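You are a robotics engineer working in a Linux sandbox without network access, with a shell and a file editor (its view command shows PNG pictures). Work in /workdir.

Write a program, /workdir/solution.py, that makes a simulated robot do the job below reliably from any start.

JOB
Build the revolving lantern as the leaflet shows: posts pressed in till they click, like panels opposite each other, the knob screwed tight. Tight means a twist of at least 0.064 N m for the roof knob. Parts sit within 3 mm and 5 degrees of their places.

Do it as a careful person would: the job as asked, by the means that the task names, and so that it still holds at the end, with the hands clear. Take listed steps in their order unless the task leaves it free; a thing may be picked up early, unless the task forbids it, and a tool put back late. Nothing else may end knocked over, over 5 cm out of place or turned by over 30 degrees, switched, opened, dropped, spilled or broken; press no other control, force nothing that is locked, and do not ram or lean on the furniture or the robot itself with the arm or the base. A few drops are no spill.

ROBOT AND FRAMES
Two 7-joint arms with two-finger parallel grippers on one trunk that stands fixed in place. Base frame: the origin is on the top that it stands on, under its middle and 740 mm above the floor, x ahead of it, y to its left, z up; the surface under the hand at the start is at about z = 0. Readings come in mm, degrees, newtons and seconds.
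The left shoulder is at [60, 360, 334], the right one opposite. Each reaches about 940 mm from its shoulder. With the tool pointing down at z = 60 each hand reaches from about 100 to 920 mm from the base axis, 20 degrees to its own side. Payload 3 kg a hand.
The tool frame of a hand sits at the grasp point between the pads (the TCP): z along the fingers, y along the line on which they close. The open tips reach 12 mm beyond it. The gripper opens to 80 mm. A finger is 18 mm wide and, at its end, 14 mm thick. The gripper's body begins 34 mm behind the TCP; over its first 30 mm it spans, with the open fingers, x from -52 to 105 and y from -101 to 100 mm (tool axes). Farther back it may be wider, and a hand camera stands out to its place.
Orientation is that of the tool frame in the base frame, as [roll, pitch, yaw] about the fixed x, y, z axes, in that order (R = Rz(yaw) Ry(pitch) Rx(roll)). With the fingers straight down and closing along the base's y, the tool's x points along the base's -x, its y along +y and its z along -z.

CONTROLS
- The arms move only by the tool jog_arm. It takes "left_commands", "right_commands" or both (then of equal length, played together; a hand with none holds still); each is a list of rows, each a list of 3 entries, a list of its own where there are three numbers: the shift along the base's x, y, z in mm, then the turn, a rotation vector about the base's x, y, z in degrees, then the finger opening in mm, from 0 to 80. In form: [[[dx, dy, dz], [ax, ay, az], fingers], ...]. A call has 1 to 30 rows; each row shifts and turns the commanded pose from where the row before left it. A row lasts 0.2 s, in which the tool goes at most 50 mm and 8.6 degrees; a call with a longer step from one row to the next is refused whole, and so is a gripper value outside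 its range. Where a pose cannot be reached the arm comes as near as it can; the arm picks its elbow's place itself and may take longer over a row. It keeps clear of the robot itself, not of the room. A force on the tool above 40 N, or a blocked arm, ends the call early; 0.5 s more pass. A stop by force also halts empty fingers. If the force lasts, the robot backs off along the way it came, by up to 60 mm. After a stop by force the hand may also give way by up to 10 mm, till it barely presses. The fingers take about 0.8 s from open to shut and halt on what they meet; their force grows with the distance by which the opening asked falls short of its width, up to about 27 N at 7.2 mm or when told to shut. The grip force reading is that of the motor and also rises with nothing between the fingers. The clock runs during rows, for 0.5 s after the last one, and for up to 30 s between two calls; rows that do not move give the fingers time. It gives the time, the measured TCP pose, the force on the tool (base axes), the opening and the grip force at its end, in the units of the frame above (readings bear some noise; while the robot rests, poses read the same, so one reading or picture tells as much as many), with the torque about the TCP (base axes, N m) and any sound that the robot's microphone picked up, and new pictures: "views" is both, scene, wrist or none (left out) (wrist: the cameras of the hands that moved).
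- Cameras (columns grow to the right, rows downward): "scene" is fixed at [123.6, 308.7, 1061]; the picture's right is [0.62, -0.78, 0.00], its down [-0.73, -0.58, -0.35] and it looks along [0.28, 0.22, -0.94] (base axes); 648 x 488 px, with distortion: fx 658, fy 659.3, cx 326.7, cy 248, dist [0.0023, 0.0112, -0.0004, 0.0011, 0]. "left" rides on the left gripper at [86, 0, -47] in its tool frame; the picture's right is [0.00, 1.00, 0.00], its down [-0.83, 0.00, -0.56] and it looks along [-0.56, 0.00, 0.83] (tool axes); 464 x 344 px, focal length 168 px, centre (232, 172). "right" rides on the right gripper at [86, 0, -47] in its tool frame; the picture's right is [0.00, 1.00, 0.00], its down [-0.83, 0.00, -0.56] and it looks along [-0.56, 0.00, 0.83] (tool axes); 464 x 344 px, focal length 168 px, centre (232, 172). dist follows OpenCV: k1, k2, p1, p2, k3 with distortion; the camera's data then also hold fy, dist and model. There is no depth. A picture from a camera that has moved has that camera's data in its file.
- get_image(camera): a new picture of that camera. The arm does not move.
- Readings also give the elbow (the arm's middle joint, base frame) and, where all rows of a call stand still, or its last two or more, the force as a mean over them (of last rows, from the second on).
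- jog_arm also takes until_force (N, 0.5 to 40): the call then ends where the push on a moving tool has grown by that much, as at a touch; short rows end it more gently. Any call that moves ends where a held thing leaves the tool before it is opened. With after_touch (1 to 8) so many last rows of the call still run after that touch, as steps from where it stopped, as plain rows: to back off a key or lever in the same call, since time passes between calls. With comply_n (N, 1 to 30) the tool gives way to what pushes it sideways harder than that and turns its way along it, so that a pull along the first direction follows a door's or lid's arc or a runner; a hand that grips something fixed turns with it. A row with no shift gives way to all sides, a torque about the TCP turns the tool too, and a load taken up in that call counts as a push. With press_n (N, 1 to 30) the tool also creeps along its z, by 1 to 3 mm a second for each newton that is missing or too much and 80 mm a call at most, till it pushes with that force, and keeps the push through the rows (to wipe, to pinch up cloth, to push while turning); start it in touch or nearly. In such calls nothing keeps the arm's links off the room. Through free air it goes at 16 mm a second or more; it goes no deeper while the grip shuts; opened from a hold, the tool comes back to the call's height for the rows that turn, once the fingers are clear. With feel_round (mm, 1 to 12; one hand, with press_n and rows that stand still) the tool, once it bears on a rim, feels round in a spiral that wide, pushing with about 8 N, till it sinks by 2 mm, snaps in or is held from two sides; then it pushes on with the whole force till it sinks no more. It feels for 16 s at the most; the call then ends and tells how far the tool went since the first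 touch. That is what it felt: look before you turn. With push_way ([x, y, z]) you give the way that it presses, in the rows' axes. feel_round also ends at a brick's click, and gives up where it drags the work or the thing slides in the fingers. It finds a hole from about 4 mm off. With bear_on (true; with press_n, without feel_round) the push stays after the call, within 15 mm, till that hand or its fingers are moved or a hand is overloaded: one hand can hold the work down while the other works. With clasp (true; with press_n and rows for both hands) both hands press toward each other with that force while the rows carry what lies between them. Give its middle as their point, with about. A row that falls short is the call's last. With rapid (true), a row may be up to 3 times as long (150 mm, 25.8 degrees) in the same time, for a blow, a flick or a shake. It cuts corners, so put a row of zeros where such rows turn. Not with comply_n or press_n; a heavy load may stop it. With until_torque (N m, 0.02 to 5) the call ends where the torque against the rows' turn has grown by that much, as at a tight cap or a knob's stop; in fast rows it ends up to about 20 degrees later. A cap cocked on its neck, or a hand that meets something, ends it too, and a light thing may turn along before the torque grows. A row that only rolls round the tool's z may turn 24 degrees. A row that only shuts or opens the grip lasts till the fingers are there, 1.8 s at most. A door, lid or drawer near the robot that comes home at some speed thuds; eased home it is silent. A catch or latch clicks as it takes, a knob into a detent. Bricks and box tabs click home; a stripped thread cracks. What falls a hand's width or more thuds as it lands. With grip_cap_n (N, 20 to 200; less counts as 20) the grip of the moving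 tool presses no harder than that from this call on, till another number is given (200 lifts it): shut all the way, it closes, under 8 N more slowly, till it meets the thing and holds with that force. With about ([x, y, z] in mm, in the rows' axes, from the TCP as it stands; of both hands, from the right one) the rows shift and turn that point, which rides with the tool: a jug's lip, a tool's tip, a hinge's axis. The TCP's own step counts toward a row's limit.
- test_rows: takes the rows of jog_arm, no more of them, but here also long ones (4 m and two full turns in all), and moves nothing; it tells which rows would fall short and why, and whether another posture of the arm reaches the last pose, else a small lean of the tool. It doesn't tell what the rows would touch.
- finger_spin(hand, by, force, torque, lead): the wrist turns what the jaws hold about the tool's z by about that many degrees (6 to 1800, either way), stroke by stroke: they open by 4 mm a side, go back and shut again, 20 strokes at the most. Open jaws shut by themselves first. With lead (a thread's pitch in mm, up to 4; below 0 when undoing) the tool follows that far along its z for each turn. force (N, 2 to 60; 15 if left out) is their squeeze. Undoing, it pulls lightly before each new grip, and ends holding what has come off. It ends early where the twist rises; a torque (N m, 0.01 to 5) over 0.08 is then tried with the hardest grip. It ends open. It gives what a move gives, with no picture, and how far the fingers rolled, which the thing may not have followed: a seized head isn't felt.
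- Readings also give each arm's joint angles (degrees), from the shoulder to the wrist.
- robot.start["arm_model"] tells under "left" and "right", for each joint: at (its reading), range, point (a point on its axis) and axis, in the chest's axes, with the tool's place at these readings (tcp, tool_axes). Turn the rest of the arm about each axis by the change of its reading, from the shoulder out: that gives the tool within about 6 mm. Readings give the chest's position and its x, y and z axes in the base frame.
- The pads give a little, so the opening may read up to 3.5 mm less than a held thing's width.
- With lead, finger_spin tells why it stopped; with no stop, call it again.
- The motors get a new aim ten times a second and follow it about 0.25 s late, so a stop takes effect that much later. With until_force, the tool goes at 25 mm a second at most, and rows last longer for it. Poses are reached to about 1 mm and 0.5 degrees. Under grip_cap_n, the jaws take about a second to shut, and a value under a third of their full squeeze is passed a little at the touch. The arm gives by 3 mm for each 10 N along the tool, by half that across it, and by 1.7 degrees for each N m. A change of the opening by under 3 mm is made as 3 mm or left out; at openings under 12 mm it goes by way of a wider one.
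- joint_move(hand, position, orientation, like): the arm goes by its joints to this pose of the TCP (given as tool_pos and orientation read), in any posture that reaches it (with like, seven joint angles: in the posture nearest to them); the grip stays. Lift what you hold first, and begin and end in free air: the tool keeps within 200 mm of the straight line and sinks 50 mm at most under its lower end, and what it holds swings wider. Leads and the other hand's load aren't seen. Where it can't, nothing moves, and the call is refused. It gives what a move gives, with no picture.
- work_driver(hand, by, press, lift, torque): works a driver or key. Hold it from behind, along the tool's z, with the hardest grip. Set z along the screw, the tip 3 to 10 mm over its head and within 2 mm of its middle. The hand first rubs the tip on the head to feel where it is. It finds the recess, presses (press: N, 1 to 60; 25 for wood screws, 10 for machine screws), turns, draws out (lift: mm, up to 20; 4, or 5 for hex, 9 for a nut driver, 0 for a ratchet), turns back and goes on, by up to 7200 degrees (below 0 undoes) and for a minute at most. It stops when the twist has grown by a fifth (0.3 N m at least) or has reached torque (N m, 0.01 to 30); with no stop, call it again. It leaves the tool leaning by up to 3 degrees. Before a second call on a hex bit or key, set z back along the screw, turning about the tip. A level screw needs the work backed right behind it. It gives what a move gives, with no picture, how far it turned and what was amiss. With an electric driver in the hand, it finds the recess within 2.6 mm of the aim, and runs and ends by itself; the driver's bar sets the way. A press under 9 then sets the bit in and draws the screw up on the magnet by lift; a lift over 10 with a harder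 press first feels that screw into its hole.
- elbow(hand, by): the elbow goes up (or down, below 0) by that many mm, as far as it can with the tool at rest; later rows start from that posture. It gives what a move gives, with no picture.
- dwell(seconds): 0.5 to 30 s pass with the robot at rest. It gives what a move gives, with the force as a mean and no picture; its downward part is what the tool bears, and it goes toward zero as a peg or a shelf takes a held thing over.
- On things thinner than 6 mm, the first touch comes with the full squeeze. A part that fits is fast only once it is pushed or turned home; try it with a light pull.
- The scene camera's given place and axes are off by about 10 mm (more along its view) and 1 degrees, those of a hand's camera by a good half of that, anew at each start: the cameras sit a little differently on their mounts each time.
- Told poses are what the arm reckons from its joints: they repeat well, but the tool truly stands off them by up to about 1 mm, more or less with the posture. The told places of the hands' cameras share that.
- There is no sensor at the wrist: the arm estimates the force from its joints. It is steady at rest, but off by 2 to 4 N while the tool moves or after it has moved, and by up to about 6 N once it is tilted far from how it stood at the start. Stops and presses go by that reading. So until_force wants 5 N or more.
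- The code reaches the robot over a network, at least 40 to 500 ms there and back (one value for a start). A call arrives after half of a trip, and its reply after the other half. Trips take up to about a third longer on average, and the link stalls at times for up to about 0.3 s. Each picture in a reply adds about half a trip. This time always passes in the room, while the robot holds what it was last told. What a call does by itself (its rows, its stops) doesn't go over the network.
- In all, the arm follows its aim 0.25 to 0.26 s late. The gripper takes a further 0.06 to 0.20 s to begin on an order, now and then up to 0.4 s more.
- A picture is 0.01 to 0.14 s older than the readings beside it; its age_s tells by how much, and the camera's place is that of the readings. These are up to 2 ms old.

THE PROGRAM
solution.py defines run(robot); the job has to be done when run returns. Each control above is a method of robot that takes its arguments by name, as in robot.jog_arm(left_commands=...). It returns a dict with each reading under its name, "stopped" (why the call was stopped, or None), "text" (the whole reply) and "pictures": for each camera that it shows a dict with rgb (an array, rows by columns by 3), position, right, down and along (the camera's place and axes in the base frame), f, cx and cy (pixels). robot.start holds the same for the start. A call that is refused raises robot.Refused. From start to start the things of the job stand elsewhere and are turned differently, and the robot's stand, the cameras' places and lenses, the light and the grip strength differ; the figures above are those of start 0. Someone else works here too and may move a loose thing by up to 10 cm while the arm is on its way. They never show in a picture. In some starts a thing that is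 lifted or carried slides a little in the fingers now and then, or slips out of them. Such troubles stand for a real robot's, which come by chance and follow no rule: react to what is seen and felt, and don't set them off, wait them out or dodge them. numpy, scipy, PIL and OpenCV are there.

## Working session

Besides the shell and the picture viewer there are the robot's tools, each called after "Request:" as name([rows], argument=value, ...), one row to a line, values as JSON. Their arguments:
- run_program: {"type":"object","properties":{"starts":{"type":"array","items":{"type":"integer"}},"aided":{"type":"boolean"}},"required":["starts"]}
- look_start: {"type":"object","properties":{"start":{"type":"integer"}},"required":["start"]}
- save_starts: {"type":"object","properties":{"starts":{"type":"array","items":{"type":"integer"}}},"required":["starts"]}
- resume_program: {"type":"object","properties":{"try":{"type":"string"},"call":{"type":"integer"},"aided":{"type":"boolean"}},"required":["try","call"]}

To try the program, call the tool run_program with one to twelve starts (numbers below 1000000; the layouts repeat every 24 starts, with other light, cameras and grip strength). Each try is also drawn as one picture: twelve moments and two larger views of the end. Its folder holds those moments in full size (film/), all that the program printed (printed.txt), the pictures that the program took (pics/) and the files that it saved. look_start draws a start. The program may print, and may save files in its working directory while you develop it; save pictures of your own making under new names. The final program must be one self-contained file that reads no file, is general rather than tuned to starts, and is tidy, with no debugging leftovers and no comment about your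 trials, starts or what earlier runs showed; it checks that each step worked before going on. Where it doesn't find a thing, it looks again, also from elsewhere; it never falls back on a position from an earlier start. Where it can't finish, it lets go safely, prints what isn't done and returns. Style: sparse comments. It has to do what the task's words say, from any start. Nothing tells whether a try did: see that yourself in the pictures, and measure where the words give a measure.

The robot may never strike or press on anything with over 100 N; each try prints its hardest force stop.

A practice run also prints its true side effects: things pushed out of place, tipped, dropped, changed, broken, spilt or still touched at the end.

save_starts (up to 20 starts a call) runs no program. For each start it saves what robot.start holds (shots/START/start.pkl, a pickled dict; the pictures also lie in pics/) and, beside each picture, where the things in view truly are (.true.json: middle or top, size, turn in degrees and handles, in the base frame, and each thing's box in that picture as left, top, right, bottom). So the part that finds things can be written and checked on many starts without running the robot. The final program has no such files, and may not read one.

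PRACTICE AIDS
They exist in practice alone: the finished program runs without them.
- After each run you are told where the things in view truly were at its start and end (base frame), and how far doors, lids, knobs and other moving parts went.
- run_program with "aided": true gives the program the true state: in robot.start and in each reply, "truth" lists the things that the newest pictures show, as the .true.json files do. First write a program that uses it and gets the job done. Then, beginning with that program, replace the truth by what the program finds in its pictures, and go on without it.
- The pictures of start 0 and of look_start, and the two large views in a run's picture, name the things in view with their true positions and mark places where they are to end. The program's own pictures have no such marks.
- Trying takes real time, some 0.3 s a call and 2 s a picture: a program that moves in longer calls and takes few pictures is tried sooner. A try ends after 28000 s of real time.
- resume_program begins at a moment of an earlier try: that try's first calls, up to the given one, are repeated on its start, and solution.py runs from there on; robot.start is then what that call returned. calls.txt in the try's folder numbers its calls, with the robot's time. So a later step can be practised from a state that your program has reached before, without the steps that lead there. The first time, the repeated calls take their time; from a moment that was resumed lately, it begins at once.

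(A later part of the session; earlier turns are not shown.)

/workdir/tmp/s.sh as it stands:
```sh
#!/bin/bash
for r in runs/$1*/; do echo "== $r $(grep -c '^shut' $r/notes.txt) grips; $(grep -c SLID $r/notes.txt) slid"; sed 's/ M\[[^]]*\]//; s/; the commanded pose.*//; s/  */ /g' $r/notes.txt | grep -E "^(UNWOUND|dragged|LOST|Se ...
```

Request:
run_program(starts=[40,46,24,1,2,3], aided=true)

```text
start 40: the program ran to its end; ended at 1437 s after 643 calls; force stops 0; side effects: none; picture: runs/037_start40/film.png
truly, at the start (base frame, mm): lantern base middle [239.0, -10.0, 11.0], turned -177.0 degrees; red lantern panel middle [342.0, 462.0, 59.0], turned -83.0 degrees; yellow lantern panel middle [421.0, 472.0, 59.0], turned -83.0 degrees; red lantern panel middle [381.0, 467.0, 59.0], turned -83.0 degrees; yellow lantern panel middle [461.0, 477.0, 59.0], turned -83.0 degrees; round lamp middle [175.0, 441.0, 12.0], turned 62.0 degrees; brass spindle middle [242.0, 332.0, 56.0], turned -91.0 degrees; picture drum middle [486.0, -84.0, 29.0], turned 133.0 degrees; top frame middle [234.0, 177.0, 6.0], turned -92.0 degrees; lantern roof middle [451.0, 140.0, 36.0], turned 101.0 degrees; grooved post middle [422.0, 330.0, 75.0], turned -91.0 degrees; grooved post middle [377.0, 331.0, 75.0], turned -91.0 degrees; grooved post middle [332.0, 331.0, 75.0], turned -91.0 degrees; grooved post middle [287.0, 332.0, 75.0], turned -91.0 degrees; roof knob middle [87.0, 198.0, 13.0], turned 106.0 degrees; lantern leaflet middle [654.0, 111.0, 133.0], turned -89.0 degrees
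truly, at the end (base frame, mm): lantern base middle [225.0, -11.0, 11.0], turned -178.0 degrees; red lantern panel middle [224.0, 42.0, 76.0], turned -178.0 degrees; yellow lantern panel middle [278.0, -9.0, 76.0], turned -88.0 degrees; red lantern panel middle [228.0, -64.0, 76.0], turned -178.0 degrees; yellow lantern panel middle [519.0, 489.0, 2.0], turned -81.0 degrees; round lamp middle [225.0, -11.0, 26.0], turned -147.0 degrees; brass spindle middle [228.0, -10.0, 72.0], turned -157.0 degrees; picture drum middle [230.0, -9.0, 87.0], turned 132.0 degrees; top frame middle [234.0, 177.0, 6.0], turned -92.0 degrees; lantern roof middle [451.0, 140.0, 36.0], turned 101.0 degrees; grooved post middle [173.0, -67.0, 78.0], turned 91.0 degrees; grooved post middle [281.0, -63.0, 78.0], turned -178.0 degrees; grooved post middle [170.0, 41.0, 78.0], turned -89.0 degrees; grooved post middle [278.0, 45.0, 78.0], turned -89.0 degrees; roof knob middle [87.0, 198.0, 13.0], turned 106.0 degrees; steel gear middle [340.0, -705.0, 9.0], turned -81.0 degrees

start 46: the program ran to its end; ended at 529 s after 2874 calls; force stops 0; side effects: none; picture: runs/037_start46/film.png
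truly, at the start (base frame, mm): lantern base middle [199.0, -163.0, 11.0], turned -6.0 degrees; red lantern panel middle [445.0, 248.0, 59.0], turned -77.0 degrees; yellow lantern panel middle [523.0, 266.0, 59.0], turned -77.0 degrees; red lantern panel middle [484.0, 257.0, 59.0], turned -77.0 degrees; yellow lantern panel middle [562.0, 274.0, 59.0], turned -77.0 degrees; round lamp middle [294.0, 300.0, 12.0], turned -159.0 degrees; brass spindle middle [162.0, 234.0, 56.0], turned -93.0 degrees; picture drum middle [481.0, -171.0, 29.0], turned 165.0 degrees; top frame middle [179.0, 65.0, 6.0], turned -37.0 degrees; lantern roof middle [430.0, 28.0, 36.0], turned -91.0 degrees; grooved post middle [342.0, 225.0, 75.0], turned -93.0 degrees; grooved post middle [297.0, 228.0, 75.0], turned -93.0 degrees; grooved post middle [252.0, 230.0, 75.0], turned -93.0 degrees; grooved post middle [207.0, 232.0, 75.0], turned -93.0 degrees; roof knob middle [226.0, 323.0, 13.0], turned -6.0 degrees; lantern leaflet middle [644.0, -36.0, 133.0], turned -93.0 degrees
truly, at the end (base frame, mm): lantern base middle [199.0, -163.0, 11.0], turned -6.0 degrees; yellow lantern panel middle [523.0, 266.0, 59.0], turned -77.0 degrees; yellow lantern panel middle [562.0, 274.0, 59.0], turned -77.0 degrees; round lamp middle [199.0, -163.0, 26.0], turned 97.0 degrees; brass spindle middle [199.0, -163.0, 72.0], turned -50.0 degrees; picture drum middle [198.0, -163.0, 87.0], turned 138.0 degrees; top frame middle [179.0, 65.0, 6.0], turned -37.0 degrees; lantern roof middle [430.0, 28.0, 36.0], turned -91.0 degrees; grooved post middle [297.0, 227.0, 75.0], turned -93.0 degrees; grooved post middle [252.0, 230.0, 75.0], turned -93.0 degrees; grooved post middle [207.0, 232.0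, 75.0], turned -93.0 degrees; roof knob middle [226.0, 323.0, 13.0], turned -6.0 degrees; bronze bush middle [235.0, -300.0, 11.0], turned -90.0 degrees; bronze bush middle [305.0, -300.0, 11.0], turned -90.0 degrees; ringed roller middle [255.0, -395.0, 70.0], turned -90.0 degrees; juice strainer middle [390.0, -300.0, 13.0], turned -90.0 degrees

start 24: the program ran to its end; ended at 1186 s after 480 calls; force stops 0; side effects: none; picture: runs/037_start24/film.png
truly, at the start (base frame, mm): lantern base middle [344.0, 285.0, 11.0], turned -150.0 degrees; red lantern panel middle [450.0, 713.0, 59.0], turned -71.0 degrees; yellow lantern panel middle [526.0, 739.0, 59.0], turned -71.0 degrees; red lantern panel middle [488.0, 726.0, 59.0], turned -71.0 degrees; yellow lantern panel middle [564.0, 752.0, 59.0], turned -71.0 degrees; round lamp middle [315.0, 811.0, 12.0], turned -50.0 degrees; brass spindle middle [162.0, 666.0, 56.0], turned -85.0 degrees; picture drum middle [491.0, 307.0, 29.0], turned 103.0 degrees; top frame middle [219.0, 514.0, 6.0], turned 68.0 degrees; lantern roof middle [443.0, 513.0, 36.0], turned -94.0 degrees; grooved post middle [342.0, 680.0, 75.0], turned -85.0 degrees; grooved post middle [297.0, 677.0, 75.0], turned -85.0 degrees; grooved post middle [252.0, 673.0, 75.0], turned -85.0 degrees; grooved post middle [207.0, 669.0, 75.0], turned -85.0 degrees; roof knob middle [259.0, 748.0, 13.0], turned 168.0 degrees; mill leaflet middle [649.0, -135.0, 133.0], turned -90.0 degrees
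truly, at the end (base frame, mm): lantern base middle [420.0, 276.0, 11.0], turned -158.0 degrees; yellow lantern panel middle [370.0, 255.0, 76.0], turned -68.0 degrees; top frame middle [420.0, 276.0, 138.0], turned 22.0 degrees; lantern roof middle [420.0, 276.0, 172.0], turned -67.0 degrees; grooved post middle [350.0, 306.0, 78.0], turned -68.0 degrees; grooved post middle [450.0, 346.0, 78.0], turned -158.0 degrees; grooved post middle [389.0, 205.0, 78.0], turned 112.0 degrees; roof knob middle [420.0, 276.0, 215.0], turned -166.0 degrees

start 1: the program ran to its end; ended at 1181 s after 508 calls; force stops 0; side effects: none; picture: runs/037_start1/film.png
truly, at the start (base frame, mm): lantern base middle [326.0, -86.0, 11.0], turned -101.0 degrees; red lantern panel middle [421.0, 395.0, 59.0], turned -94.0 degrees; yellow lantern panel middle [501.0, 390.0, 59.0], turned -94.0 degrees; red lantern panel middle [461.0, 392.0, 59.0], turned -94.0 degrees; yellow lantern panel middle [541.0, 387.0, 59.0], turned -94.0 degrees; round lamp middle [300.0, 362.0, 12.0], turned 163.0 degrees; brass spindle middle [261.0, 274.0, 56.0], turned -89.0 degrees; picture drum middle [493.0, -48.0, 29.0], turned 36.0 degrees; top frame middle [139.0, 59.0, 6.0], turned 178.0 degrees; lantern roof middle [447.0, 99.0, 36.0], turned -101.0 degrees; grooved post middle [441.0, 275.0, 75.0], turned -89.0 degrees; grooved post middle [396.0, 275.0, 75.0], turned -89.0 degrees; grooved post middle [351.0, 275.0, 75.0], turned -89.0 degrees; grooved post middle [306.0, 274.0, 75.0], turned -89.0 degrees; roof knob middle [325.0, 189.0, 13.0], turned -175.0 degrees; lantern leaflet middle [651.0, 8.0, 133.0], turned -88.0 degrees
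truly, at the end (base frame, mm): lantern base middle [325.0, -87.0, 11.0], turned -101.0 degrees; red lantern panel middle [379.0, -97.0, 76.0], turned -101.0 degrees; yellow lantern panel middle [336.0, -35.0, 76.0], turned -11.0 degrees; red lantern panel middle [272.0, -77.0, 76.0], turned -101.0 degrees; yellow lantern panel middle [316.0, -140.0, 76.0], turned 169.0 degrees; round lamp middle [324.0, -87.0, 26.0], turned 64.0 degrees; brass spindle middle [324.0, -87.0, 72.0], turned 119.0 degrees; picture drum middle [324.0, -87.0, 87.0], turned 35.0 degrees; top frame middle [326.0, -87.0, 138.0], turned 79.0 degrees; lantern roof middle [326.0, -87.0, 172.0], turned -99.0 degrees; grooved post middle [262.0, -130.0, 78.0], turned 79.0 degrees; grooved post middle [283.0, -24.0, 78.0], turned -101.0 degrees; grooved post middle [368.0, -150.0, 78.0], turned 169.0 degrees; grooved post middle [389.0, -44.0, 78.0], turned 79.0 degrees; roof knob middle [326.0, -87.0, 215.0], turned 66.0 degrees; steel gear middle [340.0, -805.0, 9.0], turned -81.0 degrees

start 2: the program ran to its end; ended at 1182 s after 524 calls; force stops 0; side effects: none; picture: runs/037_start2/film.png
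truly, at the start (base frame, mm): lantern base middle [240.0, -70.0, 11.0], turned 135.0 degrees; red lantern panel middle [403.0, 442.0, 59.0], turned -102.0 degrees; yellow lantern panel middle [481.0, 425.0, 59.0], turned -102.0 degrees; red lantern panel middle [442.0, 433.0, 59.0], turned -102.0 degrees; yellow lantern panel middle [521.0, 417.0, 59.0], turned -102.0 degrees; round lamp middle [260.0, 417.0, 12.0], turned -75.0 degrees; brass spindle middle [249.0, 337.0, 56.0], turned -90.0 degrees; picture drum middle [462.0, -105.0, 29.0], turned 117.0 degrees; top frame middle [141.0, 154.0, 6.0], turned -96.0 degrees; lantern roof middle [430.0, 135.0, 36.0], turned -87.0 degrees; grooved post middle [429.0, 336.0, 75.0], turned -90.0 degrees; grooved post middle [384.0, 336.0, 75.0], turned -90.0 degrees; grooved post middle [339.0, 336.0, 75.0], turned -90.0 degrees; grooved post middle [294.0, 337.0, 75.0], turned -90.0 degrees; roof knob middle [486.0, 250.0, 13.0], turned -43.0 degrees; lantern leaflet middle [635.0, 135.0, 133.0], turned -90.0 degrees
truly, at the end (base frame, mm): lantern base middle [239.0, -70.0, 11.0], turned 134.0 degrees; red lantern panel middle [277.0, -33.0, 76.0], turned -46.0 degrees; yellow lantern panel middle [201.0, -32.0, 76.0], turned -137.0 degrees; top frame middle [238.0, -70.0, 138.0], turned -47.0 degrees; lantern roof middle [238.0, -70.0, 172.0], turned 134.0 degrees; grooved post middle [162.0, -69.0, 78.0], turned 133.0 degrees; grooved post middle [241.0, 6.0, 78.0], turned -136.0 degrees; grooved post middle [315.0, -72.0, 78.0], turned 134.0 degrees; roof knob middle [238.0, -70.0, 215.0], turned -95.0 degrees; steel gear middle [340.0, -755.0, 9.0], turned -81.0 degrees; steel gear middle [245.0, -755.0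, 9.0], turned -90.0 degrees; bridge plate middle [305.0, -660.0, 6.0], turned 0.0 degrees; end cap middle [465.0, -620.0, 8.0], turned -90.0 degrees; mill bed middle [301.0, -485.0, 84.0], turned -90.0 degrees

start 3: the program ran to its end; ended at 1147 s after 675 calls; force stops 0; side effects: none; picture: runs/037_start3/film.png
truly, at the start (base frame, mm): lantern base middle [241.0, -12.0, 11.0], turned -99.0 degrees; red lantern panel middle [375.0, 475.0, 59.0], turned -82.0 degrees; yellow lantern panel middle [454.0, 486.0, 59.0], turned -82.0 degrees; red lantern panel middle [415.0, 480.0, 59.0], turned -82.0 degrees; yellow lantern panel middle [494.0, 492.0, 59.0], turned -82.0 degrees; round lamp middle [162.0, 435.0, 12.0], turned -45.0 degrees; brass spindle middle [238.0, 353.0, 56.0], turned -89.0 degrees; picture drum middle [413.0, 24.0, 29.0], turned 158.0 degrees; top frame middle [210.0, 216.0, 6.0], turned 0.0 degrees; lantern roof middle [386.0, 194.0, 36.0], turned 174.0 degrees; grooved post middle [418.0, 357.0, 75.0], turned -89.0 degrees; grooved post middle [373.0, 356.0, 75.0], turned -89.0 degrees; grooved post middle [328.0, 355.0, 75.0], turned -89.0 degrees; grooved post middle [283.0, 354.0, 75.0], turned -89.0 degrees; roof knob middle [319.0, 421.0, 13.0], turned -117.0 degrees; lantern leaflet middle [629.0, 195.0, 133.0], turned -94.0 degrees
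truly, at the end (base frame, mm): lantern base middle [243.0, -14.0, 11.0], turned -99.0 degrees; red lantern panel middle [251.0, 39.0, 76.0], turned 172.0 degrees; yellow lantern panel middle [190.0, -6.0, 76.0], turned -99.0 degrees; red lantern panel middle [235.0, -67.0, 76.0], turned 171.0 degrees; yellow lantern panel middle [297.0, -21.0, 76.0], turned -99.0 degrees; round lamp middle [242.0, -14.0, 26.0], turned 146.0 degrees; brass spindle middle [244.0, -16.0, 72.0], turned -128.0 degrees; picture drum middle [255.0, -26.0, 100.0], turned -120.0 degrees; top frame middle [242.0, -14.0, 138.0], turned 81.0 degrees; lantern roof middle [242.0, -14.0, 172.0], turned 172.0 degrees; grooved post middle [181.0, -59.0, 78.0], turned 171.0 degrees; grooved post middle [288.0, -75.0, 78.0], turned 171.0 degrees; grooved post middle [304.0, 31.0, 78.0], turned -99.0 degrees; grooved post middle [197.0, 47.0, 78.0], turned 172.0 degrees; roof knob middle [242.0, -14.0, 215.0], turned 84.0 degrees; steel gear middle [340.0, -705.0, 9.0], turned -81.0 degrees
```

```bash
cd /workdir; bash tmp/s.sh 037 | awk '{c[$0]++; if (c[$0]<3) print}' | head -120
```

```text
== runs/037_start1/ 15 grips; 0 slid
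Setback: the lamp could not be reached: the lamp is not where it was
found lamp [223.34 334.2 14.3 ] 2.81
found knob [324.94 189.09 12.82] 91.99
found knob [412.36 109.19 18. ] 0.00
knob 0.90 [0.97 0.56 3.65]
knob 0.94 [1.01 0.23 0.91]
knob 0.94 [0.83 0.61 0.46]
DONE
UNWOUND right 2.57 [ 44. -14. 2. 126. 0. 79. -0.] r t1174 [365.7 -43.7 380.2] F[-1.8 0.4 0.5] gap 43.7/0 
doubts []
== runs/037_start2/ 17 grips; 0 slid
UNWOUND left 0.11 [ 68. -10. -0. 121. 0. 79. 0.] l t204 [233.6 -72.6 380.2] F[0.3 0.3 1.4] gap 48.3/0 
found knob [485.48 251.42 12.8 ] 91.99
found knob [325.89 140.53 12.81] 91.99
found knob [268.85 154.95 18. ] 0.00
knob 0.93 [0.67 0.52 3.63]
knob 0.93 [0.75 0.75 0.85]
knob 0.86 [-0.61 -0.75 0.41]
DONE
doubts []
== runs/037_start24/ 16 grips; 1 slid
 OFF roof knob 8
dragged [420. 276.] l t386 [494. 257.7 117.6] F[-1.4 0.3 -2.8] gap 17.9/34 
found knob [259.19 747.78 12.77] 91.99
LOST knob l t910 [265.4 747.7 141.5] F[-1.6 0.5 -1.3] gap 0.0/19 stopped in row 4 (left hand): the held thing left the tool
Setback: the knob is not in the fingers
found knob [199.83 744.52 18. ] 0.00
MISS knob 10.84
knob 0.81 [-0.54 -1.97 2.9 ]
knob 0.84 [-1.15 -1.56 0.22]
knob 0.85 [-0.67 -1.98 -0.2 ]
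UNWOUND left 0.13 [ 13. -14. 0. 126. -0. 79. 0.] l t1172 [488.6 260.7 379.8] F[ 1.2 0.1 -0.6] gap 44.5/0 
== runs/037_start3/ 15 grips; 1 slid
UNWOUND left 2.43 [ 63. -14. 2. 126. 1. 79. -1.] l t194 [245.6 -39.4 379.9] F[-2. -0.6 -0.9] gap 48.7/0 
UNWOUND right 1.70 [ 70. -14. 1. 126. 0. 79. 0.] r t340 [198.5 57.8 379.4] F[1.2 1.8 0.6] gap 31.9/0 
MISS post 10.17
found knob [319.77 420.63 12.79] 92.00
found knob [403.03 168.02 18. ] 0.00
knob 0.93 [-0.61 1.11 3.61]
knob 0.85 [-0.42 -0.21 0.79]
knob 0.85 [-0.69 -0.46 0.19]
UNWOUND right 2.71 [ 60. -14. 2. 125. 0. 79. -0.] r t1140 [264.5 30.3 379.6] F[ 2.2 -1.9 -0.1] gap 43.7/0 
doubts ['the drum may not stand upright', 'the drum may not stand upright']
== runs/037_start40/ 13 grips; 5 slid
LOST panel l t685 [428.7 475.1 143.5] F[ 0.3 0.7 -0.2] gap 0.0/22 stopped in row 7 (left hand): the held thing left the tool
Setback: the panel is not in the fingers
found panel [420.12 474.6 4.86] 5.00
MISS panel 25.65
MISS panel 24.49
MISS panel 26.01
MISS panel 109.12
MISS panel 26.29
MISS panel 25.77
MISS panel 109.16
short l t890 [184.7 -13.8 246.2] F[0. 0.2 2.6] gap 2.9/28 stopped in row 2 (left hand): the force on the tool changed by as much as was asked
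Blocked: the left hand could not get to [184. -13. 238.]
MISS panel 24.95
MISS panel 25.82
MISS panel 27.52
MISS panel 28.83
MISS panel 27.54
MISS panel 27.33
MISS panel 111.23
MISS panel 29.05
Blocked: the panel does not go into its place
MISS panel 26.48
MISS panel 25.48
MISS panel 26.43
MISS panel 26.14
MISS panel 107.91
MISS panel 108.93
MISS panel 30.23
MISS panel 29.84
Blocked: the panel does not go into its place
Setback: the panel could not be brought to its place
found panel [466.94 480.27 0.42] 90.72
Setback: there is no way to bring the panel to its place
found panel [466.33 480.41 0.72] 90.48
Setback: there is no way to bring the panel to its place
found panel [466.11 480.56 0.98] 90.84
found panel [466.11 480.41 0.89] 90.37
found panel [466.22 480.59 0.93] 90.60
found panel [466.35 480.59 0.91] 90.76
found panel [466.35 480.52 0.62] 90.54
<run_path>.Failed: the panel could not be fitted: there is no way to bring the panel to its place
== runs/037_start46/ 3 grips; 0 slid
UNWOUND right 3.65 [ 52. -14. 3. 125. 1. 79. -1.] r t263 [314.2 -0.7 379.9] F[-2.4 -1.2 4.2] gap 17.1/0 
JOINT MOVE left hand would fall short: row 1 (row 1: the arm would meet the other arm; short by 17.0 mm and 0.0 degrees; another posture of the arm re
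Setback: the left hand has no way to [-356. 600. 420.]
JOINT MOVE left hand would fall short: row 1 (row 1: the arm would meet the other arm; short by 17.0 mm and 0.0 degrees; another posture of the arm re
found post [206.94 231.96 74.5 ] 0.00
Setback: the left hand has no way to [-356. 600. 420.]
found post [206.94 231.96 74.5 ] 0.00
<run_path>.Failed: the post could not be fitted: the left hand has no way to [-356. 600. 420.]
doubts ['the left hand may not be clear: the left hand has no way to [-356. 600. 420.]']
```

```bash
cd /workdir; cat src/g_handle.py
```

```text
# ---------------------------------------------------------------- handling

class Load:
    """A thing in the fingers, with its frame in the tool's."""

    def __init__(self, arm, thing, held, slant):
        self.arm, self.thing, self.gap = arm, thing, arm.gap
        self.held = self.origin = held
        self.source, self.slant, self.slid = thing.frame, slant, 0.0
        width = GRIPS[thing.grip][1]
        self.least = width - 3.7 if thing.grip == "drum" else max(1.2, min(self.gap - 2.5, 0.7 * self.gap, width - 4))

    @property
    def frame(self):
        return self.arm.tool @ self.held


# Grasp points in the part's frame (the surest first), its width there, the opening to come with, the hand's tilts,
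# and the yaws at which the part looks alike.
ROUND, SQUARE = np.arange(0, 360, 10), np.arange(0, 360, 90)
GRIPS = {"lamp": ([(0, 0, 21), (0, 0, 21)], 36, 52, (0, -12, 12, -18, -25, -34, -42, -47, 24), ROUND),
         "spindle": ([(0, 0, 76), (0, 0, 102.5)], 6, 26, (0, -12, 12, -24, -34, -44), ROUND),
         "drum": ([(0, 0, 39)], 56, 76, (0, -12, 12), ROUND),
         "post": ([(0, 0, 108), (0, 0, 114)], 18, 36, (0, -10, 10, -20, -35), SQUARE),
         "panel": ([(0, 0, 91), (0, 0, 101), (0, 0, 115)], 3, 18, (0, -10, 10, -20), (0, 180)),
         "frame": ([(0, 54, 12.3)], 28, 48, (0, -10, 10, -20, -32), SQUARE),
         "roof": ([(0, 0, 55.5)], 22, 42, (0, -10, 10, -20), SQUARE),
         "knob": ([(0, 0, 13)], 26, 44, (0,), ROUND),
         "tip": ([(0, 0, 71)], 4, 22, (0, -10, 10), ROUND)}


def tip_depth(tilt):
    return 12 * np.cos(np.radians(tilt)) + 9 * abs(np.sin(np.radians(tilt)))


def grasps(thing):
    """Tool poses in the part's frame, each with its price."""
    kind = thing.grip
    points, _, _, tilts, _ = GRIPS[kind]
    yaws = {"frame": (0, 180), "roof": (0, 15, -15, 30, -30)}.get(kind, (0,))
    for (rank, point), tilt, yaw in itertools.product(enumerate(points), tilts, yaws):
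        shift = np.zeros(3)
        if kind in ("lamp", "frame", "roof", "tip") or (kind == "spindle" and rank):
            shift[[0, 2]] = -(10 - 9 * rank if kind == "lamp" else 6) * np.sin(np.radians(tilt)), tip_depth(tilt) - 12
        yield pose(point + turn((0, 0, yaw)) @ shift, downward(yaw, tilt)), 3 * rank ** 2 + abs(tilt) / 12 + abs(wrap(yaw, 180)) / 30
    if thing.fallen and kind in RODS:
        lean = lean_of(thing.frame)
        for z, tilt in itertools.product((112, 100) if kind == "post" else (74, 64), (45, 50, 35, 20, 0, -20)):
            aside = max(least_height(tilt - lean) - apply(thing.frame, (0, 0, z))[2], 0)
            if aside < 11.5:
                yield pose((-aside, 0, z), downward(0, tilt)), abs(tilt) / 12 + aside / 4


def knee(tool):
    """How far a hand has to go straight up to be clear of what it has gripped."""
    return 42 if tool[2, 3] > 70 else 18


def raised(tool, rise, slant):
    """The pose `rise` further up a way that starts between the fingers and then leans by `slant`."""
    between = UP - tool[2, 1] * tool[:3, 1]
    aside = min(rise, knee(tool)) * (between / max(between[2], 0.3) - UP) * (1, 1, 0)
    return moved(tool, rise * UP + aside + np.interp(rise, (knee(tool), 108), (0, 90)) * slant)


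class Handler:
    def __init__(self, robot):
        self.robot = robot
        self.arms = [Arm(robot, hand) for hand in HANDS]
        self.things, self.base, self.active, self.load = [], None, None, None
        self.clutter = np.zeros(GRID.shape[:2], np.float32)
        self.shunned, self.hindered, self.doubts, self.caution = [], [], [], 0.0
        self.body = (robot_shape([arm.shoulder for arm in self.arms]), np.eye(4))

    def note(self, *words, **data):
        pass

    def space(self, *without):
        return Space(height_map([(t.shape, t.frame) for t in self.things if t not in without]), self.clutter)

    def around(self, position, *without, radius=260):
        return [self.body] + [(t.shape, t.frame) for t in self.things
                              if t not in without and np.linalg.norm(t.place[:2] - position[:2]) < radius]

    def polar(self, arm, bearing, radius, z, tilt=0.0):
        return pose(arm.shoulder * (1, 1, 0) + turn((0, 0, bearing)) @ (radius, 0, z), downward(bearing, tilt))

    def travel(self, arm, goal, height=260.0, look=False):
        route = self.way(arm, goal, height)
        if route is None:
            height = max(height, 300) + 60
            arm.go(moved(arm.tool, max(height - arm.tool[2, 3], 1) * UP))
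            self.note("JOINT MOVE", arm.refusal, arm=arm)
            arm.swing(moved(goal, max(height - goal[2, 3], 0) * UP))
        else:
            arm.go(*route[:-1])
        self.check_load()
        if arm.reading["stopped"]:
            self.note("BUMP", arm=arm)
            self.caution += 40
            raise Blocked("the %s hand met something on its way" % arm.hand)
        arm.raise_elbow()
        self.settle(arm, goal, look)

    def way(self, arm, goal, height, start=(), onward=()):
        """A route through `start` to the goal that clears all things and that the arm can follow, also `onward`."""
        here, load = start[-1] if start else arm.tool, self.load
        space = self.space(*[load.thing] if load else [])
        carried = load.thing.points(load.held) if load and load.arm is arm else NOTHING
        inward, ahead = unit((arm.shoulder - here[:3, 3]) * (1, 1, 0)), np.array([1.0, 0, 0])
        routes, height = [], height + self.caution
        for detour, side, reach in ((0, ahead, 2000), (0, ahead, 520), (90, ahead, 2000), (130, inward, 2000), (180, ahead, 2000)):
            lead = [here, moved(here, detour * side)]
            rise = max(space.headroom(lead, arm.opening, carried), min(height, 230)) - here[2, 3]
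            lead = [moved(tool, max(rise, 0) * UP) for tool in lead]
            z = max(height, space.headroom(arm.arc(lead[1], goal, height, reach), arm.opening, carried))
            route = lead * (detour > 0) + arm.arc(lead[1], goal, z, reach) + [goal]
            routes.append((z + 25 * (reach < 2000) + 2 * detour, route))
        for _, route in sorted(routes, key=lambda entry: entry[0]):
            if arm.reaches(list(start) + route + list(onward)):
                return route
        return None

    def settle(self, arm, goal, look=False, **options):
        for _ in range(3):
            arm.go(goal, step=35, rest=1, look=look, **options)
            self.check_load()
            if apart(arm.tool, goal) < 3 and not arm.reading["stopped"]:
                return
            if arm.reading["stopped"]:
                break
        self.note("short", arm=arm)
        raise Blocked("the %s hand could not get to %s" % (arm.hand, goal[:3, 3].round()))

    def park(self, arm):
        self.unwind(arm)
        self.travel(arm, self.polar(arm, 150 if arm.hand == "left" else -60, 480, 360, -30), 360)
        self.unwind(arm)

    def unwind(self, arm):
        """Brings an elbow that has swung out back over its shoulder."""
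        self.note("posture", arm.hand, arm.swivel(), arm.joints.round(), arm.solve([arm.tool])[0][0].round())
        if (arm.swivel() > 85 or abs(arm.joints[2]) > 75) and not self.load:
            arm.go(moved(arm.tool, max(380 - arm.tool[2, 3], 1) * UP))
            bearing, radius = arm.bearing(arm.tool[:3, 3])
            arm.swing(self.polar(arm, bearing, np.clip(radius, 440, 560), 380, -10))
            self.note("UNWOUND", arm.hand, arm.swivel(), arm.joints.round(), arm=arm)

    def use(self, arm):
        if self.active not in (None, arm):
            self.park(self.active)
        self.active = arm
        self.unwind(arm)

    def rate(self, arm, tools, gap, space, top, carried=None):
        """The prices of coming down to the tool poses from the height `top`, a row for each way, and the ways' slants."""
        tools = np.array(tools)
        own, cost = arm.strain(tools), np.full(len(tools), 80.0)
        if (own < 20).any():
            cost[own < 20] = space.cost(arm, tools[own < 20], gap)
        bearing, radius = self.arms[0].bearing(tools[:, :3, 3])
        prices, slants = np.full((4, len(tools)), 99.0), np.zeros((4, len(tools), 3))
        for row, side in enumerate((None, 0, 65, -65)):
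            which = np.flatnonzero((cost < 50) & (side is None or (radius < 290) & (carried is not None)))
            if not len(which):
                break
            if row:
                angle = np.radians(bearing + side)
                slants[row] = 0.9 * np.column_stack([np.cos(angle), np.sin(angle), 0 * angle])
            rises = (18, 45, 75, 108, 200) if row else (45, 100, 200)
            way = np.array([raised(tools[k], np.clip(top - tools[k, 2, 3], 0, rise), slants[row, k])
                            for rise in rises for k in which])
            strain = np.maximum(own[which], arm.strain(way).reshape(len(rises), -1).max(0))
            passing = space.cost(arm, way, gap, carried).reshape(len(rises), -1).max(0) + 0.8 if row else 0
            prices[row, which] = strain + 60 * (strain >= 20) + np.maximum(cost[which], passing) + 0.8 * (row > 0)
        return prices, slants

    def pick(self, options, test):
        """What `test` gives for the cheapest option (price, arm, tool, slant, ...) that passes it."""
        def mark(arm, tool, slant):
            return np.concatenate([[arm.shoulder[1]], 1.6 * tool[:3, :3].ravel(), tool[:3, 3] / 60, slant])

        options = [option for option in options if option[0] < 56]
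        marks = np.reshape([mark(*option[1:4]) for option in options], (-1, 16))
        prices = np.array([option[0] for option in options])
        for entry in self.shunned:
            prices += 15 * np.exp(-0.5 * ((marks - mark(*entry)) ** 2).sum(1))
        for _ in range(min(len(options), 90)):
            k = prices.argmin()
            result = test(*options[k][1:])
            self.note("==" if result else "  no", options[k][1].hand, float(options[k][0]), "tilt %.0f yaw %.0f" % (180 - lean_of(options[k][2]), yaw_of(options[k][2])),
                      options[k][3][:2], "" if result else options[k][1].refusal[22:])
            if result:
                return result
            prices += 3 * np.exp(-((marks - marks[k]) ** 2).sum(1))
            prices[k] = np.inf
        return None

    def refit(self, thing, views, shift=3.0, reaches=(6, 4, 2, 2), frame=None):
        """The share of the thing's edges that the views show near where it was, and its frame there."""
        frame = thing.frame if frame is None else frame
        x, share, layout = refine(thing.kind, frame, views, self.around(frame[:3, 3], thing), shift, reaches)
        self.note("refit", thing.kind, x, share, entries=layout(x))
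        return share, layout(x)[0][3]

    def refit_leaning(self, thing, views):
        """Like refit, for the spindle or the drum in its place, which may have tipped to the wall of the lamp's hole."""
        upright = self.base.frame @ thing.seat
        others = self.around(thing.place, thing, *[t for t in self.things if t.kind == "spindle"])

        def layout(x):
            frame = swayed(upright, x, (0, 0, 29 - thing.seat[2, 3]))
            return [(view, view.camera, thing.shape, frame, others) for view in views]

        starts = [np.zeros(6)] + [np.append(np.zeros(3), turn((0, 0, yaw)) @ (3.5, 0, 0)) for yaw in range(0, 360, 30)]
        x, share, _ = max((fit(layout, (0.5, 0.5, 0.5, 3, 3, 0.1), (3, 2, 2), start) for start in starts), key=lambda entry: entry[1])
        self.note("leaning", thing.kind, x, share, entries=layout(x))
        return share, layout(x)[0][3]

    def refit_lantern(self, views, shift=2.0, reaches=(5, 3, 2, 2)):
        held = [self.load.thing] if self.load else []
        parts = [self.base] + [t for t in self.things if t.seat is not None and t not in held
                               and t.kind in ("post", "panel", "frame", "roof")]
        others = self.around(self.base.place, *parts, *held) + [(t.shape, self.load.frame) for t in held]
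        hiders = [others + [(t.shape, t.frame) for t in parts if t is not part] for part in parts]
        start = moved(self.base.frame, -self.base.place[2] * UP)

        def layout(x):
            frame = swayed(start, x)
            return [(view, view.camera, part.shape, frame if part is self.base else frame @ part.seat, hider)
                    for view in views for part, hider in zip(parts, hiders)]

        x, share, _ = fit(layout, (shift, shift, 0.3, 0.05, 0.05, shift), reaches)
        self.note("lantern", x, share, entries=layout(x))
        return share, swayed(start, x)

    def place_lantern(self, frame):
        self.base.frame = flat(*frame[:3, 3], yaw_of(frame))
        for part in self.things:
            if part.seat is not None:
                part.frame = self.base.frame @ part.seat

    def refit_held(self, load, view):
        """Measures how the thing lies in the fingers, where it may have slid."""
        thing, panel = load.thing, load.thing.kind == "panel"
        others = self.around(view.tool[:3, 3], thing)
        spin = 2.0 if thing.kind == "roof" else 0.4
        swing = 0.3 if thing.kind in SLIM else 0.8
        down = -view.tool[2, :3] * (1, 0, 1)

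        def attempt(slide, pitch, give):
            origin = nudge([*(slide * down), 0, pitch, 0]) @ load.origin
            spread = (0.2, 0.3, give, swing, 0.2, spin) if panel else (0.7 * give, 0.3, 0.7 * give, swing, give, spin)
            x, share, level = fit(lambda x: [(view, view.camera, thing.shape, view.tool @ nudge(x) @ origin, others)],
                                  spread, (4, 3, 2, 2))
            held = nudge(x) @ origin
            if panel:
                level = 0.012 * support(held, 1) + share
            return share + level, share, held

        def support(held, end):
            return np.interp(view.project(apply(view.tool @ held, ends[end]))[1], *supports[end])

        if panel:
            ends, supports = panel_ends(view, load.origin)
        worth, share, held = attempt(0, 0, 1)
        slides = (0,) if thing.kind == "spindle" else (0, 3, 6, 10, 14, 18, -4)
        pitches = (0,) if panel or thing.kind == "spindle" and down[0] < -0.5 else (0, -5, 5)
        best = max((attempt(slide, pitch, 2) for slide in slides for pitch in pitches), key=lambda entry: entry[0])
        self.note("held", thing.kind, share, worth, best[0], entries=[(view, view.camera, thing.shape, view.tool @ held, others)])
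        if best[0] > worth + 0.17 and best[1] > FAIR[thing.kind] - 0.12:
            _, share, held = best
            self.note("SLID", (held @ inverse(load.origin))[:3, 3], turn_of(held @ inverse(load.origin)))
            load.origin, load.slid = held, load.slid + max((held - load.origin)[:3, 3] @ down, 0)
        if panel:
            pitch = max(np.arange(-9, 9, 0.2), key=lambda p: support(nudge([0, 0, 0, 0, p, 0]) @ held, 0) - 0.5 * abs(p))
            held = nudge([0, 0, 0, 0, np.sign(pitch) * max(abs(pitch) - 0.3, 0), 0]) @ held
            self.note("  pitch", pitch)
        if share > FAIR[thing.kind] - 0.15:
            load.held = held
        self.check(load)

    def plan(self, thing, seats):
        """Ways to take the thing, each with the ways to bring it to one of the frames `seats`."""
        _, width, opening, _, alike = GRIPS[thing.grip]
        space, plans = self.space(thing), []
        for arm, (grasp, price) in itertools.product(self.arms, grasps(thing)):
            holds = [flat(yaw=yaw) @ grasp for yaw in alike]
            top = 170 + grasp[2, 3]
            tools = thing.frame @ np.array(holds)
            if (tools[:, 2, 2] > -0.5).all():
                continue
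            take, slants = self.rate(arm, tools, opening, space, top, thing.points(inverse(grasp)))
            take += 25 * np.abs(tools[:, 2, 1]) * thing.fallen
            if take.min() > 56:
                continue
            give = self.rate(arm, [seat @ hold for seat in seats for hold in holds], width + 12, space, top)[0][0]
            goals = [seats[j // len(holds)] @ holds[j % len(holds)] for j in np.argsort(give)[:6] if give[j] < 56]
            price += give.min() + 0.2 * (arm is not self.active) + 15 * self.hindered.count((arm, thing))
            plans += [(price + take[row, i], arm, tools[i], slants[row, i], top, goals)
                      for row, i in np.argwhere(take < 56)]
        return plans

    def feasible(self, arm, grasp, slant, top, goals):
        """Asks the robot whether it reaches all the way down to the grasp and on to one of the goals."""
        self.use(arm)
        way = [raised(grasp, rise, slant) for rise in (max(top - grasp[2, 3], 130), 108, 55, knee(grasp))]
        there = self.way(arm, way[0], 200, onward=way[1:] + [grasp] + way[::-1])
        for goal in goals if there else []:
            if self.way(arm, goal, top, there):
                return arm, grasp, slant, top, goal
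        return None

    def choose(self, thing, seats, most=56):
        return self.pick([plan for plan in self.plan(thing, seats) if plan[0] < most], self.feasible)

    def seize(self, arm, thing, grasp, slant, top, opening=None):
        """Comes down on the thing with some looks at it and grips it."""
        arm.opening = float(opening or GRIPS[thing.grip][2])
        views, planned, hold = [], thing.frame, inverse(thing.frame) @ grasp
        above = raised(grasp, max(top - grasp[2, 3], 130), slant)
        for side in (70, -70) * (thing.kind in SLIM and not thing.fallen):
            aside = moved(above, side * above[:3, 1])
            if not views and arm.strain([aside])[0] < 10 and self.way(arm, aside, 200):
                self.travel(arm, aside, 200, look=True)
                views.append(arm.view())
        self.travel(arm, above, 200)
        try:
            for rise, reaches in ((108, (8, 5, 3, 2)), (55, (5, 3, 2, 2))):
                self.settle(arm, raised(thing.frame @ hold, rise, slant), look=True, **({"until_force": 12} if rise < 100 else {}))
                views.append(arm.view())
                share, frame = self.refit(thing, views, reaches=reaches) if thing.seat is None else self.refit_leaning(thing, views)
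                if share < FAIR[thing.kind] - 0.15 or apart(frame, planned) > 12:
                    raise Lost(thing, "is not where it was")
                thing.frame = frame
            grasp = thing.frame @ hold
            arm.go(raised(grasp, knee(grasp), slant), grasp, step=9, rest=1, until_force=9)
            self.note("down", (inverse(grasp) @ arm.tool)[:3, 3], arm=arm)
            if apart(arm.tool, grasp) > 4.5:
                raise Blocked("the %s hand was stopped over the %s" % (arm.hand, thing.kind))
        except Failed as trouble:
            if isinstance(trouble, Blocked):
                self.shunned.append((arm, grasp, slant))
            self.withdraw(arm, thing.frame @ hold, slant)
            raise Lost(thing, "could not be reached: %s" % trouble)
        held = inverse(arm.tool) @ thing.frame
        arm.grip(GRIPS["drum"][1] - 5 if thing.grip == "drum" else 0)
        self.note("shut", arm=arm)
        held[1, 3] -= apply(held, hold[:3, 3])[1]
        self.load = Load(arm, thing, held, slant)
        return self.load

    def withdraw(self, arm, grasp, slant):
        rises = [rise for rise in (knee(grasp), 108, 170) if rise > arm.tool[2, 3] - grasp[2, 3]]
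        arm.go(arm.tool, *[raised(grasp, rise, slant) for rise in rises], step=30)

    def take(self, arm, thing, grasp, slant, top, opening=None):
        """Grips the thing and lifts the hand to the height `top`."""
        load, grasp = self.seize(arm, thing, grasp, slant, top, opening), arm.tool
        try:
            self.check_load()
            arm.go(raised(grasp, knee(grasp), slant), raised(grasp, knee(grasp) + 8, slant), step=7)
            self.check_load()
            arm.go(raised(grasp, 108, slant), raised(grasp, max(top - grasp[2, 3], 109), slant), step=30)
            self.check_load()
        except Lost:
            arm.opening = float(opening or GRIPS[thing.grip][2])
            self.withdraw(arm, grasp, slant)
            raise
        return load

    def check_load(self):
        load = self.load
        if load and load.arm.gap < load.least:
            self.load = None
            self.note("LOST", load.thing.kind, arm=load.arm)
            load.thing.frame = flat(*load.frame[:2, 3])
            raise Lost(load.thing, "is not in the fingers")

    def release(self, rise=60.0):
        load, self.load = self.load, None
        arm, load.thing.frame = load.arm, load.frame
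        arm.grip(load.gap + (10 if load.thing.kind == "panel" else 14))
        arm.go(moved(arm.tool, rise * UP), step=15, look=True)

    def put_back(self, load):
        """Sets the held thing down where it was taken from."""
        arm, goal = load.arm, load.source @ inverse(load.held)
        arm.go(moved(arm.tool, max(250 - arm.tool[2, 3], 1) * UP), step=15)
        self.travel(arm, raised(goal, 130, load.slant), max(goal[2, 3] + 170, 250))
        arm.go(raised(goal, 108, load.slant), raised(goal, knee(goal), load.slant), moved(goal, -UP), step=8, until_force=7)
        self.load, load.thing.frame = None, load.source
        arm.grip(load.gap + 14)
        self.withdraw(arm, goal, load.slant)

    def back_off(self):
        """Sets down what is held, in its old place if that can be done, and lifts the hand clear."""
        arm = self.active
        try:
            if self.load:
                self.put_back(self.load)
        except Failed:
            if self.load:
                arm.go(moved(arm.tool, (15 - arm.tool[2, 3]) * UP), step=8, until_force=6)
                self.release()
        arm.go(moved(arm.tool, max(240 - arm.tool[2, 3], 1) * UP), step=25, until_force=15)
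```

```bash
cd /workdir; cat src/h_build.py src/i_run.py
```

```text
# ---------------------------------------------------------------- building

# Height over its seat from which a part can strike, how far short of the seat it counts as in, and the push to send it home.
FITS = {"lamp": (8, 5, 8), "spindle": (16, 7, 0), "drum": (67, 6, 0), "post": (13, 7, 0), "panel": (110, 18, 6),
        "frame": (14, 7, 10), "roof": (10, 5, 10), "knob": (11, 9, 0)}
SIDES = [flat(yaw=yaw) @ flat(0, SOCKET, BASE_TOP) for yaw in SQUARE]
LEAD, TIGHT = 1.0, 0.064


class Builder(Righter):
    sure = False

    def loose(self, kind, colour=None):
        return [t for t in self.things if t.kind == kind and t.seat is None and colour in (None, t.colour)]

    def fitted(self, kind):
        return [t for t in self.things if t.kind == kind and t.seat is not None]

    def aim(self, load):
        view = load.arm.view()
        self.refit_held(load, view)
        share, frame = self.refit_lantern([view])
        if share < 0.65:
            share, frame = max((share, frame), self.refit_lantern([view], 8.0, (16, 10, 6, 3, 2)), key=lambda entry: entry[0])
        if share > 0.55:
            self.place_lantern(frame)
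        elif share < 0.42 and not self.sure:
            raise Lost(self.base, "is not seen where it was")

    def lower(self, load, seat, offset):
        """Brings the held part down on its seat; gives how far above it the part has stopped."""
        arm, entry = load.arm, FITS[load.thing.kind][0]

        def goal(height):
            return moved(self.base.frame @ seat, height * UP + offset) @ inverse(load.held)

        self.aim(load)
        for look, height in enumerate((entry + 14, entry + 6, entry + 8, entry + 8, entry + 8)):
            self.settle(arm, goal(height), look=True, until_force=10)
            self.aim(load)
            off = inverse(moved(self.base.frame @ seat, height * UP + offset)) @ load.frame
            self.note("off", off[:3, 3], turn_of(off))
            if look and np.linalg.norm(off[:2, 3]) < 1.8 and np.linalg.norm(turn_of(off)) < 1.5:
                break
        arm.go(goal(entry + 3), goal(-6 - load.slid), step=5, until_force=7)
        self.note("in", load.frame[2, 3], arm=arm)
        self.check_load()
        return load.frame[2, 3] - seat[2, 3]

    def press(self, arm, force):
        """Pushes down with that force and eases off again."""
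        arm.jog(arm.rest_rows(8), press_n=force, push_way=[0, 0, -1])
        self.note("press", self.load.frame[2, 3], arm=arm)
        heard = arm.heard
        arm.go(moved(arm.tool, 0.36 * force * UP), step=4, rest=1)
        self.note("eased", self.load.frame[2, 3], arm=arm)
        return heard or arm.heard

    def insert(self, load, seat):
        arm, kind = load.arm, load.thing.kind
        entry, within, push = FITS[kind]
        for attempt, offset in enumerate(((0, 0), (0, 0), (2, 0), (-2, 0), (0, 1.5), (0, -1.5), (4, 0), (-4, 0))):
            offset = unit(arm.tool[:3, :2].T * (1, 1, 0)).T @ offset
            if kind == "drum" and attempt:
                offset = offset / 2 + self.spindle_tip(arm) - apply(self.base.frame @ seat, (0, 0, 66)) * (1, 1, 0)
            left = self.lower(load, seat, offset)
            clicked = arm.heard
            if left < within:
                break
            self.note("MISS", kind, left)
            arm.go(moved(arm.tool, (max(entry - left, 0) + 18) * UP), step=6, look=True)
            self.check_load()
        else:
            raise Blocked("the %s does not go into its place" % kind)
        if push and left > 1:
            self.press(arm, push)
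        if kind == "post" and not (clicked or any(self.press(arm, force) for force in (16, 24, 30, 30))):
            self.doubts.append("a post was not heard to click")

    def spindle_tip(self, arm):
        """Moves the drum out of the camera's way to see where the spindle points."""
        start = arm.tool
        arm.go(moved(start, -55 * start[:3, 0] * (1, 1, 0)), step=20, rest=1, look=True)
        self.check_load()
        frame = self.refit_leaning(self.fitted("spindle")[0], [arm.view()])[1]
        arm.go(start, step=20, rest=1, look=True)
        return apply(frame, (0, 0, 104)) * (1, 1, 0)

    def deliver(self, load, seats, top):
        """Carries the held part to the best of the seats and puts it in; gives the seat's number and the part's frame there."""
        arm, kind = load.arm, load.thing.kind
        turned = [(index, seat @ flat(yaw=yaw)) for index, seat in enumerate(seats) for yaw in GRIPS[kind][4]]

        def test(arm, tool, slant, index, seat):
            return self.way(arm, moved(tool, -4 * UP), top) and (tool, index, seat)

        for _ in range(3):
            tools = [self.base.frame @ seat @ inverse(load.held) for _, seat in turned]
            prices = self.rate(arm, tools, load.gap + 14, self.space(load.thing), top)[0][0]
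            choice = self.pick([(price, arm, tool, np.zeros(3), *entry) for price, tool, entry in zip(prices, tools, turned)], test)
            if not choice:
                break
            tool, index, seat = choice
            try:
                self.travel(arm, moved(tool, (FITS[kind][0] + 55) * UP), top, look=True)
                self.insert(load, seat)
                return index, seat
            except Blocked as setback:
                self.note("Blocked:", setback)
                self.shunned.append((arm, tool, np.zeros(3)))
                arm.go(moved(arm.tool, max(top - arm.tool[2, 3], 20) * UP), step=20)
        self.hindered.append((arm, load.thing))
        self.put_back(load)
        raise Lost(load.thing, "could not be brought to its place")

    def install(self, kind, seats, colour=None):
        """Puts a part of that kind on one of the seats, given in the base's frame, and tells on which."""
        thing, trouble = self.loose(kind, colour)[0], None
        self.sure = False
        for _ in range(8):
            try:
                if isinstance(trouble, Lost) and trouble.thing is self.base:
                    before = self.base.frame
                    self.find(self.base)
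                    self.sure = apart(before, self.base.frame) < 4
                if trouble or kind == "knob":
                    self.find(thing)
                arm, grasp, slant, top, _ = self.prepare(thing, [self.base.frame @ seat for seat in seats])
                load = self.take(arm, thing, grasp, slant, top)
                index, seat = self.deliver(load, seats, top)
                if kind == "post" and not self.fitted("post"):
                    self.make_room(load)
                if kind == "knob":
                    self.screw(load, seat)
                else:
                    self.release()
                self.truth(arm, thing.kind, "base", near=self.base.place)
                self.confirm(arm, thing, seat)
                return index
            except Setback as setback:
                self.note("Setback:", setback)
                trouble = setback
                self.back_off()
        raise Failed("the %s could not be fitted: %s" % (kind, trouble))

    def confirm(self, arm, thing, seat):
        """Counts the part as fitted if the camera shows it in its seat, if need be from other sides."""
        left, views = thing.frame, [arm.view()]
        for again in (False, True):
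            if again:
                arm.opening = 80.0
                views = self.look_at(arm, apply(left, (0, 0, 20)), (-50, 70), (200, 240, 280), -12) or views
            thing.seat, thing.frame = seat, self.base.frame @ seat
            share, frame = self.refit_lantern(views)
            self.place_lantern(frame if share > 0.55 else self.base.frame)
            leaning = thing.kind in ("spindle", "drum")
            share, frame = self.refit_leaning(thing, views) if leaning else self.refit(thing, views, 1.0)
            off = inverse(thing.frame) @ frame
            self.note("seat", thing.kind, share, off[:3, 3], turn_of(off))
            if share > FAIR[thing.kind] - 0.05 and (leaning or np.linalg.norm(off[:3, 3]) < 3 and lean_of(off) < 4):
                if thing.kind in ("lamp", "roof"):
                    thing.seat = inverse(self.base.frame) @ frame
                    self.place_lantern(self.base.frame)
                thing.holder, thing.grip = None, "tip" if thing.kind == "drum" else thing.kind
                return
        thing.seat, thing.frame = None, left
        raise Lost(thing, "does not sit right")

    def straighten(self, thing):
        """Sets the spindle, or the drum with it, upright where it has tipped in the lamp's hole."""
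        views = [self.active.view()]
        for _ in range(6):
            upright = self.base.frame @ thing.seat
            share, frame = self.refit_leaning(thing, views)
            self.truth(self.active, thing.kind, "base", near=self.base.place)
            try:
                if share < FAIR[thing.kind] - 0.05:
                    self.active.opening = 80.0
                    views = self.look_at(self.active, apply(upright, (0, 0, 55)), (-30, 60), (170, 200, 240), -26) or views
                elif lean_of(frame) < 2:
                    return
                else:
                    thing.frame = frame
                    plan = self.choose(thing, [upright])
                    if not plan:
                        break
                    arm, grasp, slant, top, _ = plan
                    load = self.seize(arm, thing, grasp, slant, top)
                    arm.go(upright @ inverse(load.held), step=2, swing=1, rest=2)
                    self.release()
                    views = [arm.view()]
            except Setback as setback:
                self.note("Setback:", setback)
                self.back_off()
                views = [self.active.view()]
            share, frame = self.refit_lantern(views)
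            self.place_lantern(frame if share > 0.55 else self.base.frame)
        self.doubts.append("the %s may not stand upright" % thing.kind)

    def awkwardness(self, places):
        """The left arm's strain at the hardest of the later steps, with the lantern at each of these places."""
        holds = [[side @ pose((0, 0, 101), downward(yaw, tilt)) for yaw in (0, 180) for tilt in (0, 10)] for side in SIDES]
        holds.append([pose((0, 0, 210), downward(yaw)) for yaw in SQUARE])
        tools = np.array([flat(*place, 0, yaw_of(self.base.frame)) @ np.array(holds) for place in places])
        return self.arms[0].strain(tools.reshape(-1, 4, 4)).reshape(tools.shape[:3]).min(2).max(1)

    def make_room(self, load):
        """Slides the lantern by its first post away from the robot, where no hand could finish it."""
        arm, place = load.arm, self.base.place[:2]
        if self.awkwardness([place])[0] < 3:
            return
        free = self.clearance(self.base, *[t for t in self.things if t.seat is not None], load.thing)
        tall = np.minimum(cv2.distanceTransform((self.clutter < 90).astype(np.uint8), cv2.DIST_L2, 5), 45) * CELL
        spots = GRID[::3, ::3][free[::3, ::3] > 104]
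        way = place + np.linspace(0.25, 1, 8)[:, None, None] * (spots - place)
        spots = np.vstack([place, spots[free[cells(way)].min(0) > min(102, free[cells(place)] - 3)]])
        spots = spots[np.argsort(np.linalg.norm(spots - place, axis=1))[:200]]
        price = 8 * self.awkwardness(spots) + 0.1 * np.linalg.norm(spots - place, axis=1) - 0.4 * tall[cells(spots)]
        start = arm.tool
        arm.go(moved(start, np.append(spots[price.argmin()] - place, 0)), step=8, rest=1, until_force=16)
        self.note("dragged", spots[price.argmin()], arm=arm)
        self.place_lantern(arm.tool @ inverse(start) @ self.base.frame)

    def spin(self, arm, by, torque):
        """Turns the knob along its thread; gives how far, and whether it stopped at that torque."""
        reading = arm.call("finger_spin", hand=arm.hand, by=by, force=15, torque=torque, lead=np.sign(by) * LEAD)
        arm.opening = float(GRIPS["knob"][2])
        self.note("spin", arm=arm)
        return abs(reading["fingers rolled"]), "torque" in (reading["stopped"] or "")

    def screw(self, load, seat):
        """Runs the knob down until it is seen on the roof and a second, harder try turns it no further."""
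        arm, knob, self.load = load.arm, load.thing, None
        for _ in range(8):
            stopped = self.spin(arm, 1800, TIGHT * 1.5)[1]
            turned, tight = self.spin(arm, 60, TIGHT * 2) if stopped else (0, False)
            view, home = arm.view(), self.base.frame @ seat
            share, knob.frame = max((self.refit(knob, [view], 1.5, (3, 2, 2), moved(home, z * UP)) for z in range(0, 8)),
                                    key=lambda entry: entry[0])
            self.note("knob", share, knob.place - home[:3, 3])
            self.truth(arm, "knob", near=self.base.place)
            if share < FAIR["knob"] - 0.2 or tight and turned < 20:
                break
        cocked = tight and share > FAIR["knob"] and knob.place[2] - home[2, 3] > 3.5
        if cocked:
            self.spin(arm, -1800, TIGHT * 3)
        arm.grip(GRIPS["knob"][2])
        arm.go(moved(arm.tool, 50 * UP), step=15, look=True)
        if cocked or not tight:
            raise Lost(knob, "is not tight on the roof")

    def build(self):
        self.install("lamp", [flat(z=14)])
        axis = flat(*self.fitted("lamp")[0].seat[:2, 3])
        self.install("spindle", [axis @ flat(z=20)])
        self.straighten(*self.fitted("spindle"))
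        self.install("drum", [axis @ flat(z=58)])
        sockets = [flat(*corner, 9) for corner in CORNERS]
        while sockets:
            sockets.pop(self.install("post", sockets))
        self.straighten(*self.fitted("drum"))
        first = self.install("panel", SIDES, "red")
        self.install("panel", [SIDES[first - 2]], "red")
        sides = [SIDES[first - 1], SIDES[first - 3]]
        while sides:
            sides.pop(self.install("panel", sides, "yellow"))
        self.install("frame", [flat(z=132)])
        self.straighten(*self.fitted("drum"))
        self.install("roof", [flat(z=136)])
        self.install("knob", [self.fitted("roof")[0].seat @ flat(z=61)])

    def retire(self):
        """Lets go of what is held and takes the hand away."""
        if self.active:
            try:
                self.back_off()
                self.park(self.active)
            except (Failed, self.robot.Refused) as trouble:
                self.doubts.append("the %s hand may not be clear: %s" % (self.active.hand, trouble))


def run(robot):
    builder = Builder(robot)
    try:
        builder.survey()
        builder.build()
        print("The lantern is built.")
    except Exception as trouble:
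        missing = [kind for kind in FITS if builder.loose(kind) or not builder.things]
        print("Not finished: %s. Still to fit: %s." % (trouble, ", ".join(missing)))
    builder.retire()
    for doubt in builder.doubts:
        print("In doubt: %s." % doubt)
```

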